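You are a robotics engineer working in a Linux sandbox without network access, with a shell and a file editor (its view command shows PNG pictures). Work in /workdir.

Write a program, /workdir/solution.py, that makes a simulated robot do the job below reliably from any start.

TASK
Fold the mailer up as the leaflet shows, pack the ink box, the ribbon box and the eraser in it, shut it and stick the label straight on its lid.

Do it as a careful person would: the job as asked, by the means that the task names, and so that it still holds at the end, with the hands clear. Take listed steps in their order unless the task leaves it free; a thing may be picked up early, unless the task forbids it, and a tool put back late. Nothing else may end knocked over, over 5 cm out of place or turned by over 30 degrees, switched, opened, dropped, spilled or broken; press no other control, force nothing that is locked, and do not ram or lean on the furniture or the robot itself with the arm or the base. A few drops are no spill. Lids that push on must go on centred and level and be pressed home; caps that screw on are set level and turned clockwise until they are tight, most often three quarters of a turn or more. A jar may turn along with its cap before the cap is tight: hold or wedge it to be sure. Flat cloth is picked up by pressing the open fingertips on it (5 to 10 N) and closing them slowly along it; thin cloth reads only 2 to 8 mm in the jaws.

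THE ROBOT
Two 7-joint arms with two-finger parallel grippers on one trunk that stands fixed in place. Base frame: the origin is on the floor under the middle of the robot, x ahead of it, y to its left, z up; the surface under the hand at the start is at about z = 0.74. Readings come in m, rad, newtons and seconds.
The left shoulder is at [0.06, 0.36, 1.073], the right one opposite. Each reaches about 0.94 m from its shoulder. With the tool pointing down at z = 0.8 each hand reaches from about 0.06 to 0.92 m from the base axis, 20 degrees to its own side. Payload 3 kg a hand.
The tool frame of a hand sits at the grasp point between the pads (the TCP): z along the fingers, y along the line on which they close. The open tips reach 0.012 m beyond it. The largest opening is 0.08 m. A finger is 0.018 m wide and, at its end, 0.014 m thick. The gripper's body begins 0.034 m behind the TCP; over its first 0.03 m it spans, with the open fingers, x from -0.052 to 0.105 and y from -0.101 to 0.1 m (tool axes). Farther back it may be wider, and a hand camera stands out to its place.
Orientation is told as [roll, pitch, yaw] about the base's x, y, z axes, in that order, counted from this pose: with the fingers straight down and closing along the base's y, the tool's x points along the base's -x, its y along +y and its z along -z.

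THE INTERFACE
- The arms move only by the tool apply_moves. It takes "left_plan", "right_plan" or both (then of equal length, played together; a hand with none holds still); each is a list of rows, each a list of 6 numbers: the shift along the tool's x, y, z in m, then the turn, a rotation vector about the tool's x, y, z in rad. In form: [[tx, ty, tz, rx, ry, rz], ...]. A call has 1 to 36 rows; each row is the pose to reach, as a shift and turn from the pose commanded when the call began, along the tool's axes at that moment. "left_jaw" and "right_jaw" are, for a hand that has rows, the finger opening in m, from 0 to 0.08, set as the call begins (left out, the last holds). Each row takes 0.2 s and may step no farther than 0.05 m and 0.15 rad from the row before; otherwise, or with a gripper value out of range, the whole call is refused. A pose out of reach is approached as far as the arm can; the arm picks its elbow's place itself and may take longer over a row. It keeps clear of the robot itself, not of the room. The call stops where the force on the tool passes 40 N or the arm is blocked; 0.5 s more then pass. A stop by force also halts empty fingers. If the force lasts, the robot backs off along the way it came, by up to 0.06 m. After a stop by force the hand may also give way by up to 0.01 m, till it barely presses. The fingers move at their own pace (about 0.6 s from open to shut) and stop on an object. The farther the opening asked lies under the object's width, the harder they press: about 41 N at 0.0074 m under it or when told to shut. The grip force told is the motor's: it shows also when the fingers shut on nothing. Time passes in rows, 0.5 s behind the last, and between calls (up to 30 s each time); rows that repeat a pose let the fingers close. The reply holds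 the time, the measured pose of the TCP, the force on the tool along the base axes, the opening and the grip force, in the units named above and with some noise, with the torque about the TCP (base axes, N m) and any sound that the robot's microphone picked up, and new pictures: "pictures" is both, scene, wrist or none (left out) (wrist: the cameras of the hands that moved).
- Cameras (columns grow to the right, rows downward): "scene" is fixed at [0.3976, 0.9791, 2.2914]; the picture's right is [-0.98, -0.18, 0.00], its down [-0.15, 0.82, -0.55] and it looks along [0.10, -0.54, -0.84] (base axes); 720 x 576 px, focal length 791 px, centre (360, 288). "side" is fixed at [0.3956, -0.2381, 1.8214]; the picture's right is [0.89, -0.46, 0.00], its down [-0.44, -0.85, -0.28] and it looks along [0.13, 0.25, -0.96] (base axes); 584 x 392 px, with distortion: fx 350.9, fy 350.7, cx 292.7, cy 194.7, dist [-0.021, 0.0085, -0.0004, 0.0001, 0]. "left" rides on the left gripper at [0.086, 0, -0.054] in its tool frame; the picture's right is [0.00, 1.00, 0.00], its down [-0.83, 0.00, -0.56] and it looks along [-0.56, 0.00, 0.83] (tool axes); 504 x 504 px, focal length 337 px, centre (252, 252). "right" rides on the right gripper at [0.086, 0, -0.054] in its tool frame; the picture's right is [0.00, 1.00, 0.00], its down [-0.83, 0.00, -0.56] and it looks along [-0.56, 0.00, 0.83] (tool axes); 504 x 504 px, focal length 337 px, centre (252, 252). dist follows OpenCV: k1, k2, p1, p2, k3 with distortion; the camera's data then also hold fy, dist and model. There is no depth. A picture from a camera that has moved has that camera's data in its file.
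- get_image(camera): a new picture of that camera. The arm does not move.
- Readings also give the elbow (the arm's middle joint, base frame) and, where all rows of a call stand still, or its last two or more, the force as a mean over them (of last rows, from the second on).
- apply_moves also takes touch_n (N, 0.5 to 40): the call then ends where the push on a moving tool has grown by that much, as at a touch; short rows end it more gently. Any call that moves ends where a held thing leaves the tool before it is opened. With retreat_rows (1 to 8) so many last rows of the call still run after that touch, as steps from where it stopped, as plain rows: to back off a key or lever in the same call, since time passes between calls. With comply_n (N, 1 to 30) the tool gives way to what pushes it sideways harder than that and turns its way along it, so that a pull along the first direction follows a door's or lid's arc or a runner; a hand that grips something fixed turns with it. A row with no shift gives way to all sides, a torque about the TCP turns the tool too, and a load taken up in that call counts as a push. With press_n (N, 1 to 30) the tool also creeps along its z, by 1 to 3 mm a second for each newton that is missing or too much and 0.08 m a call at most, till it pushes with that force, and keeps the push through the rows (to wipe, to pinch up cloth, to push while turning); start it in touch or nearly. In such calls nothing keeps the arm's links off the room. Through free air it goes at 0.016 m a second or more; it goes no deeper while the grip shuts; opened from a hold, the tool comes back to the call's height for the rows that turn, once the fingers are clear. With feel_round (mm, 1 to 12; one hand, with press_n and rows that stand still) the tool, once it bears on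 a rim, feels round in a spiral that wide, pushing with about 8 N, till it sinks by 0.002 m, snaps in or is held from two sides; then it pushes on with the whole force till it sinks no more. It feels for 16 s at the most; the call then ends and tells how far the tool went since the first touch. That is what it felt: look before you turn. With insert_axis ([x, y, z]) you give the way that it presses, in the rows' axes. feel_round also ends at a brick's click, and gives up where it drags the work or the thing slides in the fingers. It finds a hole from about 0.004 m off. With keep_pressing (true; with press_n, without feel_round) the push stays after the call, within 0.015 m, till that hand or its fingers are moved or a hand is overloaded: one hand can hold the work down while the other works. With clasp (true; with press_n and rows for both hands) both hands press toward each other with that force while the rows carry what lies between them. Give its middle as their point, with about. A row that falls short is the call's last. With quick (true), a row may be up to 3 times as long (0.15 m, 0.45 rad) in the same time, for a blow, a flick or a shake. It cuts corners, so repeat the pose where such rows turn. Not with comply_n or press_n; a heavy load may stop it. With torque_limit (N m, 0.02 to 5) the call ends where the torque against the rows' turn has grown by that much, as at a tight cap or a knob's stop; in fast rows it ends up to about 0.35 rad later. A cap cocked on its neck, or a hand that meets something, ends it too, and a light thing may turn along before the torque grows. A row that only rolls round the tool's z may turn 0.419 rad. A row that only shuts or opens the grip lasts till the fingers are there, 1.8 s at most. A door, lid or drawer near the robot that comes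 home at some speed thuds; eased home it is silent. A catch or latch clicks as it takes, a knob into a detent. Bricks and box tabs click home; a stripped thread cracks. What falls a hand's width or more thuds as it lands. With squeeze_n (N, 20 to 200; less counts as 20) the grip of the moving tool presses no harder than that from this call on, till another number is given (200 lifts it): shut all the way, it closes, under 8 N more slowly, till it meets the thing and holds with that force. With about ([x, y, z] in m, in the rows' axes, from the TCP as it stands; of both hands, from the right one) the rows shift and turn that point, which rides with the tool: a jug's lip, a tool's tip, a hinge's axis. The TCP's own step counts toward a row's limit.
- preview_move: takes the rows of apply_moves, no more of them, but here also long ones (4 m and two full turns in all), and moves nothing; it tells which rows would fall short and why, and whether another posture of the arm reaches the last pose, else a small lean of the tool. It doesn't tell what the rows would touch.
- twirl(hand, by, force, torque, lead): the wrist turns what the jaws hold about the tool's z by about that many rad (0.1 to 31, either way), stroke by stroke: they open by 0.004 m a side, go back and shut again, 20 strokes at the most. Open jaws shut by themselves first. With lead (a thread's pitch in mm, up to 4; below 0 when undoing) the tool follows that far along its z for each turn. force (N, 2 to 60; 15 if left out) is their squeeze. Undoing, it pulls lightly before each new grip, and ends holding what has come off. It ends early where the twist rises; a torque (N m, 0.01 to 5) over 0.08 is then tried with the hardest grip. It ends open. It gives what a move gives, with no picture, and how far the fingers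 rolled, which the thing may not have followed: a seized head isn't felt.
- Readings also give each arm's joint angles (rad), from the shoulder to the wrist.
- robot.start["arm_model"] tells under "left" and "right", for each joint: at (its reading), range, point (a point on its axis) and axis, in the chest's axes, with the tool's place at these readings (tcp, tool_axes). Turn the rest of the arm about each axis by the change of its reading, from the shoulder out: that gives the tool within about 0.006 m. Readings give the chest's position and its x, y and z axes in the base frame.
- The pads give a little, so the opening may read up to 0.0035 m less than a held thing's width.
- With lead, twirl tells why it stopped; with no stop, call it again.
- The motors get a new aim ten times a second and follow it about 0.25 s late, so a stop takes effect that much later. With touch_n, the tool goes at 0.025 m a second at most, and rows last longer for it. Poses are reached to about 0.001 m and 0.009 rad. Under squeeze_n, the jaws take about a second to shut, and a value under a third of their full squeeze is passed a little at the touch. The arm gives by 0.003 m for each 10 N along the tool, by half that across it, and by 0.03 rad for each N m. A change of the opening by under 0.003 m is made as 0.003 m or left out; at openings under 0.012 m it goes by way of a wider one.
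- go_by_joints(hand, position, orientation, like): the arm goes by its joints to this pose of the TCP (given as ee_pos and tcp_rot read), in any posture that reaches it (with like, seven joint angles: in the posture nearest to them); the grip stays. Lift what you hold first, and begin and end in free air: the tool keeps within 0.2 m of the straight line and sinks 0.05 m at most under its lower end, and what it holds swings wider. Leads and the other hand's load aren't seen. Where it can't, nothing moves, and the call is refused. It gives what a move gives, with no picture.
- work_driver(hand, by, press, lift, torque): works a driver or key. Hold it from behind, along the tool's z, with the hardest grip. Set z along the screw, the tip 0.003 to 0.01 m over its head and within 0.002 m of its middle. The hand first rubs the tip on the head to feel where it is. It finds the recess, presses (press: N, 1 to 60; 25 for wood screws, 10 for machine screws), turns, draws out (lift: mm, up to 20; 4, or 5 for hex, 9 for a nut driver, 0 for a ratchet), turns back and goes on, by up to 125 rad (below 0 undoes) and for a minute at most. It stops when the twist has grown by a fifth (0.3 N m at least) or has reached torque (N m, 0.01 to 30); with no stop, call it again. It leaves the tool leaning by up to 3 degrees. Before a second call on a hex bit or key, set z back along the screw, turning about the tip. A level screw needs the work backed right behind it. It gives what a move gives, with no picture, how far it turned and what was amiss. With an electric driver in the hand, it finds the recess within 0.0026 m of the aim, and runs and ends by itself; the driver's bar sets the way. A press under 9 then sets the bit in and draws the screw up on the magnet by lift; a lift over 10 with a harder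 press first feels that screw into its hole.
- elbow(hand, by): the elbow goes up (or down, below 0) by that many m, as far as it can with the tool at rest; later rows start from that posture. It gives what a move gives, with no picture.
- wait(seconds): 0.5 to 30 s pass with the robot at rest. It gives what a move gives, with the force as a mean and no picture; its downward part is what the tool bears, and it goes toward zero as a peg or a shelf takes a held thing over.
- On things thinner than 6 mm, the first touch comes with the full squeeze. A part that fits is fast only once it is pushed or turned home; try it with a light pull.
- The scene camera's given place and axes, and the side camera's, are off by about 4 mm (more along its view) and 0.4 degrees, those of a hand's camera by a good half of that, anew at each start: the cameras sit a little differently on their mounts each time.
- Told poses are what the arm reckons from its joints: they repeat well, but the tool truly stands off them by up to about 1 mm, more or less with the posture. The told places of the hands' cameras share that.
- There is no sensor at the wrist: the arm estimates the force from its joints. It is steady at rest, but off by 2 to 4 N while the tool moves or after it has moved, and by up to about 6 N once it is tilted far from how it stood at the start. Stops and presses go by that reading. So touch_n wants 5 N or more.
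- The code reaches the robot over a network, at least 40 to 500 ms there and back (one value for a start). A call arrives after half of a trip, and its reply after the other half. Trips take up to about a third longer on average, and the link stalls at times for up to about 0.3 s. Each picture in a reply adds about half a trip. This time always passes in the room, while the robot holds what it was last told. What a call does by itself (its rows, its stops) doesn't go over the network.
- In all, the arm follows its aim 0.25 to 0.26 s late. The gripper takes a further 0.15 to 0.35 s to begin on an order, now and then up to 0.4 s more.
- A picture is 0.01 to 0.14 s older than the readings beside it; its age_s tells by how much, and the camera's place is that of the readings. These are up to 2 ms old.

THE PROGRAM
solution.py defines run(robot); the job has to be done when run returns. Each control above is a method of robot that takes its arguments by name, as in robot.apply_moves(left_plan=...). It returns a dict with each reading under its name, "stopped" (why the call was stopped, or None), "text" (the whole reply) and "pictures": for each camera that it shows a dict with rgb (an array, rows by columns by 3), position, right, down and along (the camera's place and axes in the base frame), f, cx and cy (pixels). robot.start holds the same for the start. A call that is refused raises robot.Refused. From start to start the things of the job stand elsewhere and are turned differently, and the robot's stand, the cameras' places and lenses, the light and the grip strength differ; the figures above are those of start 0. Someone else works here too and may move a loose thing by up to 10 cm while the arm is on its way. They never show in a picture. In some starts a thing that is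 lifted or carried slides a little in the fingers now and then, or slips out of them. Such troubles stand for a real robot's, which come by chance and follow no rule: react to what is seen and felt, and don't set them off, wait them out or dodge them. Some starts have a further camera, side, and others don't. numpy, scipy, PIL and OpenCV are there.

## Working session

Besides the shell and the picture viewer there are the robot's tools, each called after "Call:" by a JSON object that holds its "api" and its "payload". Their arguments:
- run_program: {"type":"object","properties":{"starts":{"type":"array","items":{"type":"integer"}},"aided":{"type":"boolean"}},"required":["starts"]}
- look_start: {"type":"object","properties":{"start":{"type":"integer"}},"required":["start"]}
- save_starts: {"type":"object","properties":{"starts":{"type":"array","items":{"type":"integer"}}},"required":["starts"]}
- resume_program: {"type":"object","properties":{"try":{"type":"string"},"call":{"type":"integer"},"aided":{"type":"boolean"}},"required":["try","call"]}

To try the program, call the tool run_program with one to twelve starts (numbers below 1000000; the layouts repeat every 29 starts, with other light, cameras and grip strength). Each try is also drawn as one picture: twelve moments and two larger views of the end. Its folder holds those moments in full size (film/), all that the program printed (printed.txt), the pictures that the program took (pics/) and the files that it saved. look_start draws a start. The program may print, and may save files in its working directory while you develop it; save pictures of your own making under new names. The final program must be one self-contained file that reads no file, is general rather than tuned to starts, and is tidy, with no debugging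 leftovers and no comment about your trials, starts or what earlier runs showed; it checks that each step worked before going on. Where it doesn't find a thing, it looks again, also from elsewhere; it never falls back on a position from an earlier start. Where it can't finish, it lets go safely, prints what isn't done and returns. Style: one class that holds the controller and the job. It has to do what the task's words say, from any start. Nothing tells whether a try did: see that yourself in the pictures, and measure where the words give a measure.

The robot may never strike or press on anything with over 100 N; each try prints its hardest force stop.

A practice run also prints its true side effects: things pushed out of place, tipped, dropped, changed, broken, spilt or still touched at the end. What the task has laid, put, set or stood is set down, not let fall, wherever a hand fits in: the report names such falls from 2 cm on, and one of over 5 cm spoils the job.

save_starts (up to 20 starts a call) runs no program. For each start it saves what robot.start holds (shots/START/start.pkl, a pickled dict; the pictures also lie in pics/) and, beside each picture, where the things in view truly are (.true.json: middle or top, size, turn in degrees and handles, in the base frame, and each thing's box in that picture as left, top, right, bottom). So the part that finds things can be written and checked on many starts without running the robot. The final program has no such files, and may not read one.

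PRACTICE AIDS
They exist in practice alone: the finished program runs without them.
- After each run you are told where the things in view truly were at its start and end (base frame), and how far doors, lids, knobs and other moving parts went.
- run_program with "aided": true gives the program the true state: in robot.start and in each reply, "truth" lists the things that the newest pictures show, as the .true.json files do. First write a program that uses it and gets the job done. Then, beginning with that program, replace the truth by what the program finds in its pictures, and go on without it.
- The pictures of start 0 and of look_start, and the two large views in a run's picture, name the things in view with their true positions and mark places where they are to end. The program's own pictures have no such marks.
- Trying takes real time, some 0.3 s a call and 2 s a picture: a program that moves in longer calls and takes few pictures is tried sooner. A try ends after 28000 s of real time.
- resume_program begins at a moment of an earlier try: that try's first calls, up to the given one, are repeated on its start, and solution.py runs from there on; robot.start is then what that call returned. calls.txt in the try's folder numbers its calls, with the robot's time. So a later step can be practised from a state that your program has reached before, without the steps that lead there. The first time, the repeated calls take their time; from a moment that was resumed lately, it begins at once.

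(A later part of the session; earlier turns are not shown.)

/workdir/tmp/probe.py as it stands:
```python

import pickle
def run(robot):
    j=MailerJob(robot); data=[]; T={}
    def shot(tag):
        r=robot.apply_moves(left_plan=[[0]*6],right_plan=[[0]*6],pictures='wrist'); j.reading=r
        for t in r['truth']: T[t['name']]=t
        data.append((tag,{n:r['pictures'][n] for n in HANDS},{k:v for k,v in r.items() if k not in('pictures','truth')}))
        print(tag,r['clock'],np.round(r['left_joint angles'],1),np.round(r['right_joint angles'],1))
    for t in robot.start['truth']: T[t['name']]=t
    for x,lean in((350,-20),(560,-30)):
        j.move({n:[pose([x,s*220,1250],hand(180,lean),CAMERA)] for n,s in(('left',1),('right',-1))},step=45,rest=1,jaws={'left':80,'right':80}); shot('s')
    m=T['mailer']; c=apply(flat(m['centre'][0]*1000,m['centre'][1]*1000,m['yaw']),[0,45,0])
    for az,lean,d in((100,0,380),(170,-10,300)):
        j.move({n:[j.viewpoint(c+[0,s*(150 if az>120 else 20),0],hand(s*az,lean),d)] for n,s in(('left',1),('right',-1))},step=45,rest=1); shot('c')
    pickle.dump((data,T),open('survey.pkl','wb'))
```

```bash
cd /workdir; wc -l src/*.py; cat dev/final.sh; cat dev/mk.sh
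```

```text
  163 src/a_head.py
  171 src/b_motion.py
  209 src/c_vision.py
  330 src/d_table.py
  371 src/e_fold.py
  202 src/f_finish.py
  157 src/f_label.py
   86 src/g_job.py
 1689 total
#!/bin/bash
# builds the stripped, self-contained solution.py
cd /workdir; cat src/*.py | grep -v 'self\.mark(' > solution.py; python3 -m pyflakes solution.py 2>/dev/null; python3 -m py_compile solution.py; grep -n 'ab(' solution.py | grep -v 'rub_lab\|_label(' ; wc -l solution.py
#!/bin/bash
# usage: mk.sh 'python body of run(robot)'
cd /workdir; (cat src/*.py | sed '/^def run(robot)/,$d'; cat dev/stub.py dev/probe.py; echo "def run(robot):"; echo "$1" | sed 's/^/    /') > solution.py; python3 -m pyflakes solution.py 2>/dev/null; python3 -m py_compile solution.py
```

```bash
cd /workdir; cat src/e_fold.py
```

```text
    # ---------------------------------------------------------------- working on the mailer
    # The steps are written for the right hand as the main one; they are mirrored when the left hand leads.

    def lead(self, name):
        self.main, self.other = name, PARTNER[name]

    def placed(self, local):
        """The world pose for one given in the mailer's frame."""
        sign = SIGN[self.main]
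        return self.base @ np.diag([sign, 1, 1, 1]) @ local @ np.diag([1, sign, 1, 1])

    def local(self, target):
        sign = SIGN[self.main]
        return np.diag([sign, 1, 1, 1]) @ np.linalg.inv(self.base) @ target @ np.diag([1, sign, 1, 1])

    def tip(self, name):
        return self.local(self.measured(name))[:3, 3]

    def force(self, name):
        force = self.reading.get(name + '_mean force', self.reading[name + '_wrist_force'])
        return self.base[:3, :3].T @ force * (SIGN[self.main], 1, 1)

    def go(self, name, *path, **options):
        """Moves one hand through poses in the mailer's frame."""
        return self.move({name: [self.placed(target) for target in path]}, **options)

    def approach(self, name, target, height=110, jaw=None):
        self.travel(name, self.placed(target), height, jaw)

    def nudge(self, name, shift, **options):
        return self.go(name, pose(shift) @ self.local(self.aim[name]), **options)

    def lift(self, name, height):
        """Eases off what the hand presses on and goes up."""
        above = self.roomy(name, raised(self.measured(name), height))
        try:
            self.move({name: [raised(self.measured(name), 3)]}, step=4, rest=0)
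        except RuntimeError as trouble:
            print('lifting on after:', trouble)
        self.settle({name: above})

    def feel(self, name, direction, force, first, stiffness, limit):
        """Creeps in a direction until the hand pushes with `force`. Returns the force that the hand then feels."""
        before, gone, step = self.force(name), 0, first
        while gone <= limit:
            self.nudge(name, step * np.array(direction), step=1.5, rest=3)
            gone += step
            felt = self.force(name) - before
            push = -felt @ direction
            if push > 0.8 * force:
                return felt
            step = (force - push) / stiffness if push > 2 else np.clip(force / stiffness, 2, 4)
        raise RuntimeError('nothing was felt where the card should be')

    def hold_down(self, name, force):
        """Presses the card below the fingertips onto the table and stays."""
        x, y, z = self.feel(name, (0, 0, -1), force, first=8, stiffness=2, limit=25)
        self.nudge(name, (x / 5, y / 5, (z - force) / 2 - np.hypot(x, y) / 4), step=3, rest=2)

    def hold_flap(self, name, lean=3):
        """Holds the blank down by the flat side flap on the hand's own side."""
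        sign = 1 if name == self.main else -1
        self.approach(name, pose([178 * sign, 0, 10], hand(90 - 90 * sign, lean)), jaw=70)
        self.hold_down(name, 21)

    def bite(self, name, at, direction, reach, force):
        """Sets the back of a finger, posed by at(distance from the hinge, height), against the edge of a flat panel.
        Returns the height just over the table and the distance that keeps up the push."""
        self.go(name, *[at(reach - 14, height) for height in (16, 10, 7, 5.5, 4.6, 3.9, 3.2, 2.6, 2, 1.4)], rest=2)
        floor = self.tip(name)[2] - CARD + 0.9
        self.go(name, at(reach - 10, 7), at(reach + 7, 7), at(reach + 7, floor + 2), at(reach + 6, floor + 0.8),
                at(reach + 4, floor + 0.3), step=6, rest=2)
        floor += np.clip(floor + 0.3 - self.tip(name)[2], -0.8, 0.8)
        self.go(name, at(reach + 3, floor), rest=2)
        self.feel(name, direction, force, first=3, stiffness=3, limit=12)
        return floor, reach - (self.local(self.aim[name]) - at(reach, floor))[:3, 3] @ direction

    def watch(self):
        """Views of the mailer from both sides."""
        for name in self.in_turn(self.base[1, 3]):
            self.travel(name, self.base @ self.viewpoint((40 * SIGN[name], 40, 30), hand(90 - 90 * SIGN[name]), 340),
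                        height=190, jaw=80)
        return self.look()

    def inspect(self, expected, loose=(), rivals=None):
        """Looks at the mailer and measures its place and its `expected` and `loose` hinges. The expected hinges may
        also be folded less, down to flat, or else stand as in one of the `rivals`. Returns the worst shortfall."""
        hinges = [*loose, *expected]
        rivals = rivals or [{hinge: guess} for hinge, angle in expected.items() for guess in np.linspace(0, angle, 8)]
        for attempt in range(3):
            self.angle.update(expected)
            views = self.watch()
            if attempt:
                self.base = climb(lambda place: self.overlap(views, place, {}), self.base, (20, 8, 3))
            self.fit(views, hinges, windows=(16, 16, 10, 10))
            for rival in rivals:
                doubt = 0.3 * sum(abs(angle - expected[hinge]) for hinge, angle in rival.items())
                if self.overlap(views, self.base, rival) - doubt > self.overlap(views, self.base, {}):
                    self.angle.update(rival)
            agreement = self.fit(views, hinges, windows=(10, 10, 6, 6, 4, 4, 4))
            self.mark('inspect %.2f ' % agreement + ' '.join('%s=%.0f' % (ab(h), self.angle[h]) for h in hinges) + ' |')
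            if agreement > 0.6 - 0.1 * attempt:
                return max([angle - self.angle[hinge] for hinge, angle in expected.items()], default=0)
        raise RuntimeError('the mailer does not look as it should')

    def calibrate(self):
        """Finds how the cameras sit on the hands, from views of the flat blank from several sides."""
        views = []
        for name in HANDS:
            self.lead(name)
            self.withdraw(self.other)
            for target, turn in (((0, 40, 0), hand(-165)), ((250, 40, 0), hand(-90, -20))):
                self.approach(name, self.viewpoint(target, turn, 330), jaw=80)
                views += self.look([name])
        views += self.watch()
        return self.fit(views, calibrate=True, windows=(12, 12, 8, 8, 6, 6, 4, 4, 4, 4)) > 0.5

    def fold_front(self):
        """Lifts the front wall by its edge and creases it well beyond upright."""
        self.lead('right')

        def edge(distance, height):
            return pose([55, -51.5 - distance, height], hand(0), (0, -16, 0))

        def face(distance, height, lean=0):
            return pose([55, -51.5 - distance, height], hand(-90, lean), (-9, 0, 0))

        self.approach('right', pose([150, -140, 90], hand(0)), jaw=4)
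        self.approach('left', pose([-20, 60, 100], hand(90, 25)), jaw=80)
        self.go('left', pose([-20, 21, 13], hand(90, 25)))
        self.hold_down('left', 21)
        floor = 0.8
        if self.angle['front'] < 9:
            self.go('right', edge(63, 30))
            floor, radius = self.bite('right', edge, (0, 1, 0), 56, 8)
            self.go('right', *[edge(*polar(radius, angle) + (0, floor)) for angle in range(4, 37, 4)], rest=0)
            self.go('right', *[edge(distance, floor + radius * sin(36)) for distance in (56, 70)], step=4)
        self.go('right', face(75, 30), face(62, floor + 2))
        self.go('right', *[face(54 * cos(angle), floor + max(2, 54 * sin(angle) - 9), np.interp(angle, [25, 65], [0, 15]))
                           for angle in range(10, 66, 5)], step=6)
        arc = [face(*polar(np.interp(angle, [70, 100, 140], [46, 38, 28]), angle, 1.5) + (0, 1.5), 20)
               for angle in range(72, 140, 6)]
        self.go('right', *arc, step=10, rest=2)
        self.go('right', *arc[::-2], face(60, 90, 10))
        self.lift('left', 100)

    def raise_back(self):
        """Lifts the lid by the tuck flap's edge until lid and back wall stay off the table."""
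        self.lead('right')

        def edge(distance, height):
            return pose([-25, 51.5 + distance, height], hand(-90), (9, 0, 0))

        def about_lid(angle, radius):
            return edge(*polar(radius, angle) + (56.8, floor))

        def beneath(angle, radius, drop):
            return edge(radius * cos(angle), max(3, radius * sin(angle) - drop))

        self.approach(self.other, pose([-100, 240, 130], hand(-90)), jaw=0)
        self.go(self.other, edge(213, 60))
        self.approach(self.main, pose([22, -15, 100], hand(-90)), jaw=80)
        self.go(self.main, pose([22, -15, 14], hand(-90)))
        self.hold_down(self.main, 20)
        if self.angle['lid'] + self.angle['back'] < 5:
            floor, radius = self.bite(self.other, edge, (0, -1, 0), 206.5, 6)
            radius -= 56.8
            self.go(self.other, *[about_lid(angle, radius - angle / 40) for angle in (1, 2, 3, *range(4, 37, 2))], rest=0)
            self.go(self.other, *[about_lid(angle, radius + (36 - angle) / 3) for angle in range(34, 5, -3)], edge(215, 12), step=20)
        self.go(self.other, edge(213, 6), edge(211, 3), edge(206, 3), step=3)
        self.go(self.other, *[beneath(angle, np.interp(angle, [15, 30, 55], [205, 206.5, 208]), 17.5)
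                          for angle in (5, 6, 8, 10, 12, 14, 16, 18, 21, 24, 27, 30, 35, 40, 45, 50, 55)])
        self.go(self.other, *[beneath(angle, 210, 22) for angle in range(55, 24, -5)], edge(215, 60))
        self.lift(self.main, 90)

    def fold_back(self):
        """Swings the lid over the base, which creases the back wall."""
        self.raise_back()

        def finger(distance, height, azimuth=-45):
            return pose([-40, 51.5 + distance, height], hand(azimuth), (9, 14, 0))

        self.hold_flap(self.main, 12)
        self.go(self.other, finger(215, 50, -90), finger(212, 25, -90))
        self.go(self.other, *[finger(*polar(207, angle) - (0, 32), np.interp(angle, [35, 70], [-90, -45]))
                          for angle in range(18, 81, 5)])
        arc = [finger(*polar(174, angle, 1.5) + (0, 1.5)) for angle in (85, 92, 100, 110, 120, 130, 138, 145, 152, 157)]
        self.go(self.other, *arc, step=15, rest=2)
        self.go(self.other, *arc[::-2], finger(*polar(174, 70)), finger(*polar(174, 60)), finger(120, 230))
        self.lift(self.main, 90)
        self.angle['lid'] = 18

    def crease_front(self):
        """Presses the front wall almost flat on the base, so that it will stand upright by itself."""
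        self.lead('right')

        def face(angle):
            distance, height = polar(46, angle, 1.5)
            return pose([-30, -51.5 - distance, 1.5 + height], hand(-90, np.interp(angle, [45, 125], [-10, 5])), (-9, 0, 0))

        above = pose([-30, -105, 100], hand(-90, -10))
        self.approach(self.other, above, height=190, jaw=0)
        self.hold_flap(self.main)
        self.go(self.other, above, *map(face, range(45, 141, 5)), step=10, rest=2)
        for angle in (148, 154, 158, 161, 164, 167):
            self.go(self.other, face(angle), step=2, rest=2)
            if self.tip(self.other)[2] < 24.3 or np.linalg.norm(self.force(self.other)) > 30:
                break
        self.go(self.other, *map(face, range(150, 59, -10)), above)
        self.lift(self.main, 90)
        self.angle.update({'left front ear': -20, 'right front ear': -20})

    def fold_ears(self, side):
        """Creases both ears of one side inward while the other hand holds the opposite side flap down."""
        self.lead(side)
        sweep = (0, 15, 30, 45, 60, 75, 90, 105, 120, 135, 145)

        def back_ear(angle):
            turn = (rot('x', np.interp(angle, [0, 90], [0, 5])) @ rot('y', np.interp(angle, [15, 60, 90], [30, 10, 0]))
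                    @ hand(-min(angle, 90)))
            x, y = polar(np.interp(angle, [0, 90, 145], [24, 27, 28]), angle, 1.5)
            start = max(78, 60 + 40 * cos(self.angle['back']))
            return pose([90 + x, np.interp(angle, [0, 30, 90, 135], [start, 62, 60, 61]) - y,
                         np.interp(angle, [0, 45, 90, 120], [28, 30, 25, 21])], turn, (-9, -25, 0))

        def front_ear(angle):
            azimuth = np.interp(angle, [30, 90], [-135, -90])
            x, y = polar(np.interp(angle, [0, 90, 145], [30, 32, 36]), angle, 1.5 + 9 * abs(sin(angle - azimuth)))
            return pose([90 + x, y - 54, 20], hand(azimuth), (0, -35, 0))

        self.approach(self.main, pose([200, 90, 200], hand(-20, 10)), height=190, jaw=50)
        self.hold_flap(self.other)
        self.go(self.main, *[pose(shift) @ back_ear(0) for shift in ((70, 0, 60), (40, 0, 8), (15, 0, 2), (0, 0, 0))])
        self.go(self.main, *map(back_ear, sweep), step=8, rest=2)
        self.go(self.main, back_ear(120), pose([10, -10, 10]) @ back_ear(105), pose([90, -5, 90], hand(-90, 8)), step=15)
        self.go(self.main, *[pose(shift) @ front_ear(-15) for shift in ((0, -14, 70), (0, -14, 15), (0, -14, 0))], jaw=70)
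        self.go(self.main, *map(front_ear, (-15, *sweep)), step=8, rest=2)
        self.go(self.main, front_ear(120), pose([10, 0, 10]) @ front_ear(90), pose([15, 0, 70]) @ front_ear(90), step=15)
        self.lift(self.other, 90)

    def pinch_front(self, name, target, press):
        """Comes down astride the front wall, pinches it upright and presses it onto the table."""
        if self.go(name, raised(target, 38), step=15, rest=0) or self.go(name, target, step=5, touch_n=8):
            raise RuntimeError('the mailer is not where it was seen')
        self.go(name, pose([0, -51.5 - target[1, 3], 0]) @ target, jaw=0, step=3, rest=5)
        if not 0.8 < 1000 * self.reading[name + '_opening'] < 4.5:
            raise RuntimeError('the front wall was not caught')
        self.nudge(name, (0, 0, -press), step=2, rest=2)

    def hold_front(self):
        """The other hand pinches the front wall upright and presses it down."""
        turn = hand(180, 8)
        middle = -51.5 - 25 * cos(self.angle['front'])
        self.approach(self.main, pose([215, -22, 110], hand(-90)), height=190, jaw=4)
        self.approach(self.other, pose([-66, middle, 110], turn), height=190, jaw=70)
        self.pinch_front(self.other, pose([-66, middle, 24], turn), 6)

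    def fold_inner(self):
        """Lifts the inner wall by its edge and folds it back onto the outer wall."""
        def edge(distance, height, y=-22):
            return pose([153.7 + distance, y, height], hand(-90), (0, 16, 0))

        self.go(self.main, edge(64, 80), edge(64, 30), jaw=4)
        floor, radius = self.bite(self.main, edge, (-1, 0, 0), 56.3, 8)
        self.go(self.main, *[edge(*polar(radius, angle) + (0, floor)) for angle in range(3, 52, 3)],
                *[edge(*polar(radius + (51 - angle) / 4, angle) + (0, floor)) for angle in range(48, 11, -4)],
                edge(66, 10), edge(62, 3))
        self.go(self.main, *[edge(54 * cos(angle), max(3, floor + 54 * sin(angle) - 9)) for angle in range(10, 71, 5)], step=6)
        self.go(self.main, *[edge(*polar(np.interp(angle, [70, 120], [42, 48]), angle, 3) + (-1.5, 5),
                                  np.interp(angle, [80, 130], [-22, 0])) for angle in range(76, 173, 6)], rest=2)
        self.go(self.main, *[pose([x, 0, z], hand(-90)) for x, z in ((135, 32), (158, 52), (180, 62), (182, 80))])

    @staticmethod
    def astride(x, z, roll, at=(0, 0, 0), lean=-12):
        """A pose with the jaws across the side wall, rolled outward."""
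        return pose([x, -15, z], rot('y', roll) @ hand(-90, lean), at)

    def lift_outer(self):
        """Raises the outer wall by the inner one, far enough for it to stay off the table."""
        def pinched(angle):
            roll = np.interp(angle, [10, 70], [0, 14])
            return self.astride(*polar(63.8, angle) + polar(20.5, 90 + roll) + (93.3, 1.5), -roll)

        self.go(self.main, *[self.astride(160, z, 0) for z in (80, 79, 78, 60, 35, 25, 22)], jaw=40)
        self.go(self.main, self.astride(157, 22, 0), jaw=0, rest=4)
        self.go(self.main, *map(pinched, range(4, 77, 4)))
        self.go(self.main, self.astride(113, 83, -14, (0, -10, 0)), jaw=20, rest=3)
        self.go(self.main, self.astride(140, 84, 0, (0, -25, 0)), jaw=80, step=8)

    def push_outer(self):
        """Pushes the outer wall upright with one finger, brings the other one down behind the inner wall, and ends with
        the palm over the ridge."""
        def pad(x, z, roll, gap=80, lean=-12):
            return self.astride(x, z, roll, (0, -gap / 2, 0), lean)

        upright = polar(49, 88) + (93.3, 1.5)
        self.go(self.main, pad(160, 70, 20), pad(160, 40, 35), pad(150, 23, 35), jaw=80, step=12)
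        self.go(self.main, *[pad(*polar(49, angle) + (93.3, 1.5), 35) for angle in range(28, 90, 4)])
        for gap in (70, 63, 56, 50):
            self.go(self.main, pad(*upright, 36, gap), jaw=gap, step=1.5, rest=2)
        self.go(self.main, pad(95, 44, 30, 46, -6), pad(95, 30, 26, 46, -6), pad(94, 21, 24, 46, -6), jaw=46, step=5, rest=3)

    def palm(self, *path, **options):
        """Moves the main hand's palm over the ridge; each step is (x, z, roll)."""
        self.go(self.main, *[self.astride(*step, (0, 0, -47), -6) for step in path], step=1.5, turn=2, **options)

    def steady_back(self):
        """The main hand keeps the mailer down while the other one leaves the front wall and pushes the back wall upright."""
        self.palm((92, 66, 24), (91, 62, 23), rest=2)
        self.go(self.other, pose([-66, -51.5, 24], hand(180, 8)), jaw=30, rest=4)
        self.go(self.other, pose([-66, -55, 75], hand(180, 8)), pose([-120, -55, 90], hand(180, 8)))
        self.go(self.other, pose([-230, 0, 130], hand(170, 8)), pose([-230, 140, 130], hand(120, 15)),
                pose([-85, 160, 85], hand(90, 35)), pose([-85, 115, 46], hand(90, 35)), jaw=80, rest=0)
        self.go(self.other, pose([-85, 62, 46], hand(90, 35)), step=6, rest=2)

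    def latch(self, x):
        """With the ridge flipped over at x, draws the inner wall in and presses its tab into the base's slot."""
        for dx, z, gap in ((-4, 61, 24), (-1, 64, 16), (0, 66, 12), (0, 66, 8)):
            self.palm((x + dx, z, 0), jaw=gap, rest=3)
        if not self.holds(self.main, 9):
            raise RuntimeError('the side wall did not fold over the ears')
        for z in (60, 57, 55, 53, 51, 49.5):
            self.palm((x, z, 0), rest=3)
            if 'click' in self.reading['text']:
                self.mark('click')
                break
        self.palm((x, 58, 0), jaw=30, rest=4)
        self.palm((x, 54, 0), rest=2)

    def tip_lid_back(self):
        """The other hand bends the lid backward, out of the wrists' way."""
        def finger(angle):
            y, z = polar(125, 90 - angle, -16)
            return pose([-60, 53 + y, 58 + z], hand(180))

        self.go(self.other, pose([-85, 115, 46], hand(90, 35)), pose([-85, 160, 85], hand(90, 35)),
                pose([-220, 140, 190], hand(130, 15)), pose([-200, -15, 190], hand(180)), pose([-60, -15, 190], hand(180)), jaw=0)
        self.go(self.other, *map(finger, range(-10, 71, 10)))
        self.go(self.other, *map(finger, range(60, -1, -20)), pose([-160, 0, 190], hand(180)))

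    def fold_side(self, side):
        """Rolls a side flap over the ears and latches it, from as far as it has come."""
        self.lead(side)
        self.hold_front()
        if self.angle[f'{side} outer'] < 20:
            if self.angle[f'{side} ridge'] + self.angle[f'{side} inner'] < 60:
                self.fold_inner()
            self.lift_outer()
        self.push_outer()
        if side == 'right':
            self.steady_back()
            self.palm((85, 61.5, 21), (79, 60, 10), (72, 57, 0), (67, 54, 0), (68, 54, 0), rest=2)
            self.latch(72)
            self.base = self.base @ pose([self.tip(side)[0] - 90, 0, 0])
            self.tip_lid_back()
            self.angle.update({'front': 91.5, 'back': 90, 'lid': -28})
        else:
            self.palm((92, 66, 24), (91, 61, 22), (87, 60, 10), (84, 57, 0), (82, 54, 0), rest=2)
            self.latch(90)
            self.let_go(self.other, 40)
        self.lift(side, 80)

    def side_latched(self, side):
        walls = [f'{side} {part}' for part in ('outer', 'ridge', 'inner')]
        latched = dict(zip(walls, (90, 88, 92)))
        sprung = [(0, 0, 0), (0, 0, 25), (0, 0, 80), (35, 0, 76), (50, 0, 76), (55, 25, 76), (55, 50, 76)]
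        if self.inspect(latched, ['lid', 'tuck'], [dict(zip(walls, angles)) for angles in sprung]) > 20:
            self.fit(self.look(), ['front', 'back', 'lid'] * (side == 'right'))
            return False
        self.angle.update({**latched, 'front': 91.5, 'back': 90, f'{side} front ear': 90, f'{side} back ear': 90})
        return True
```

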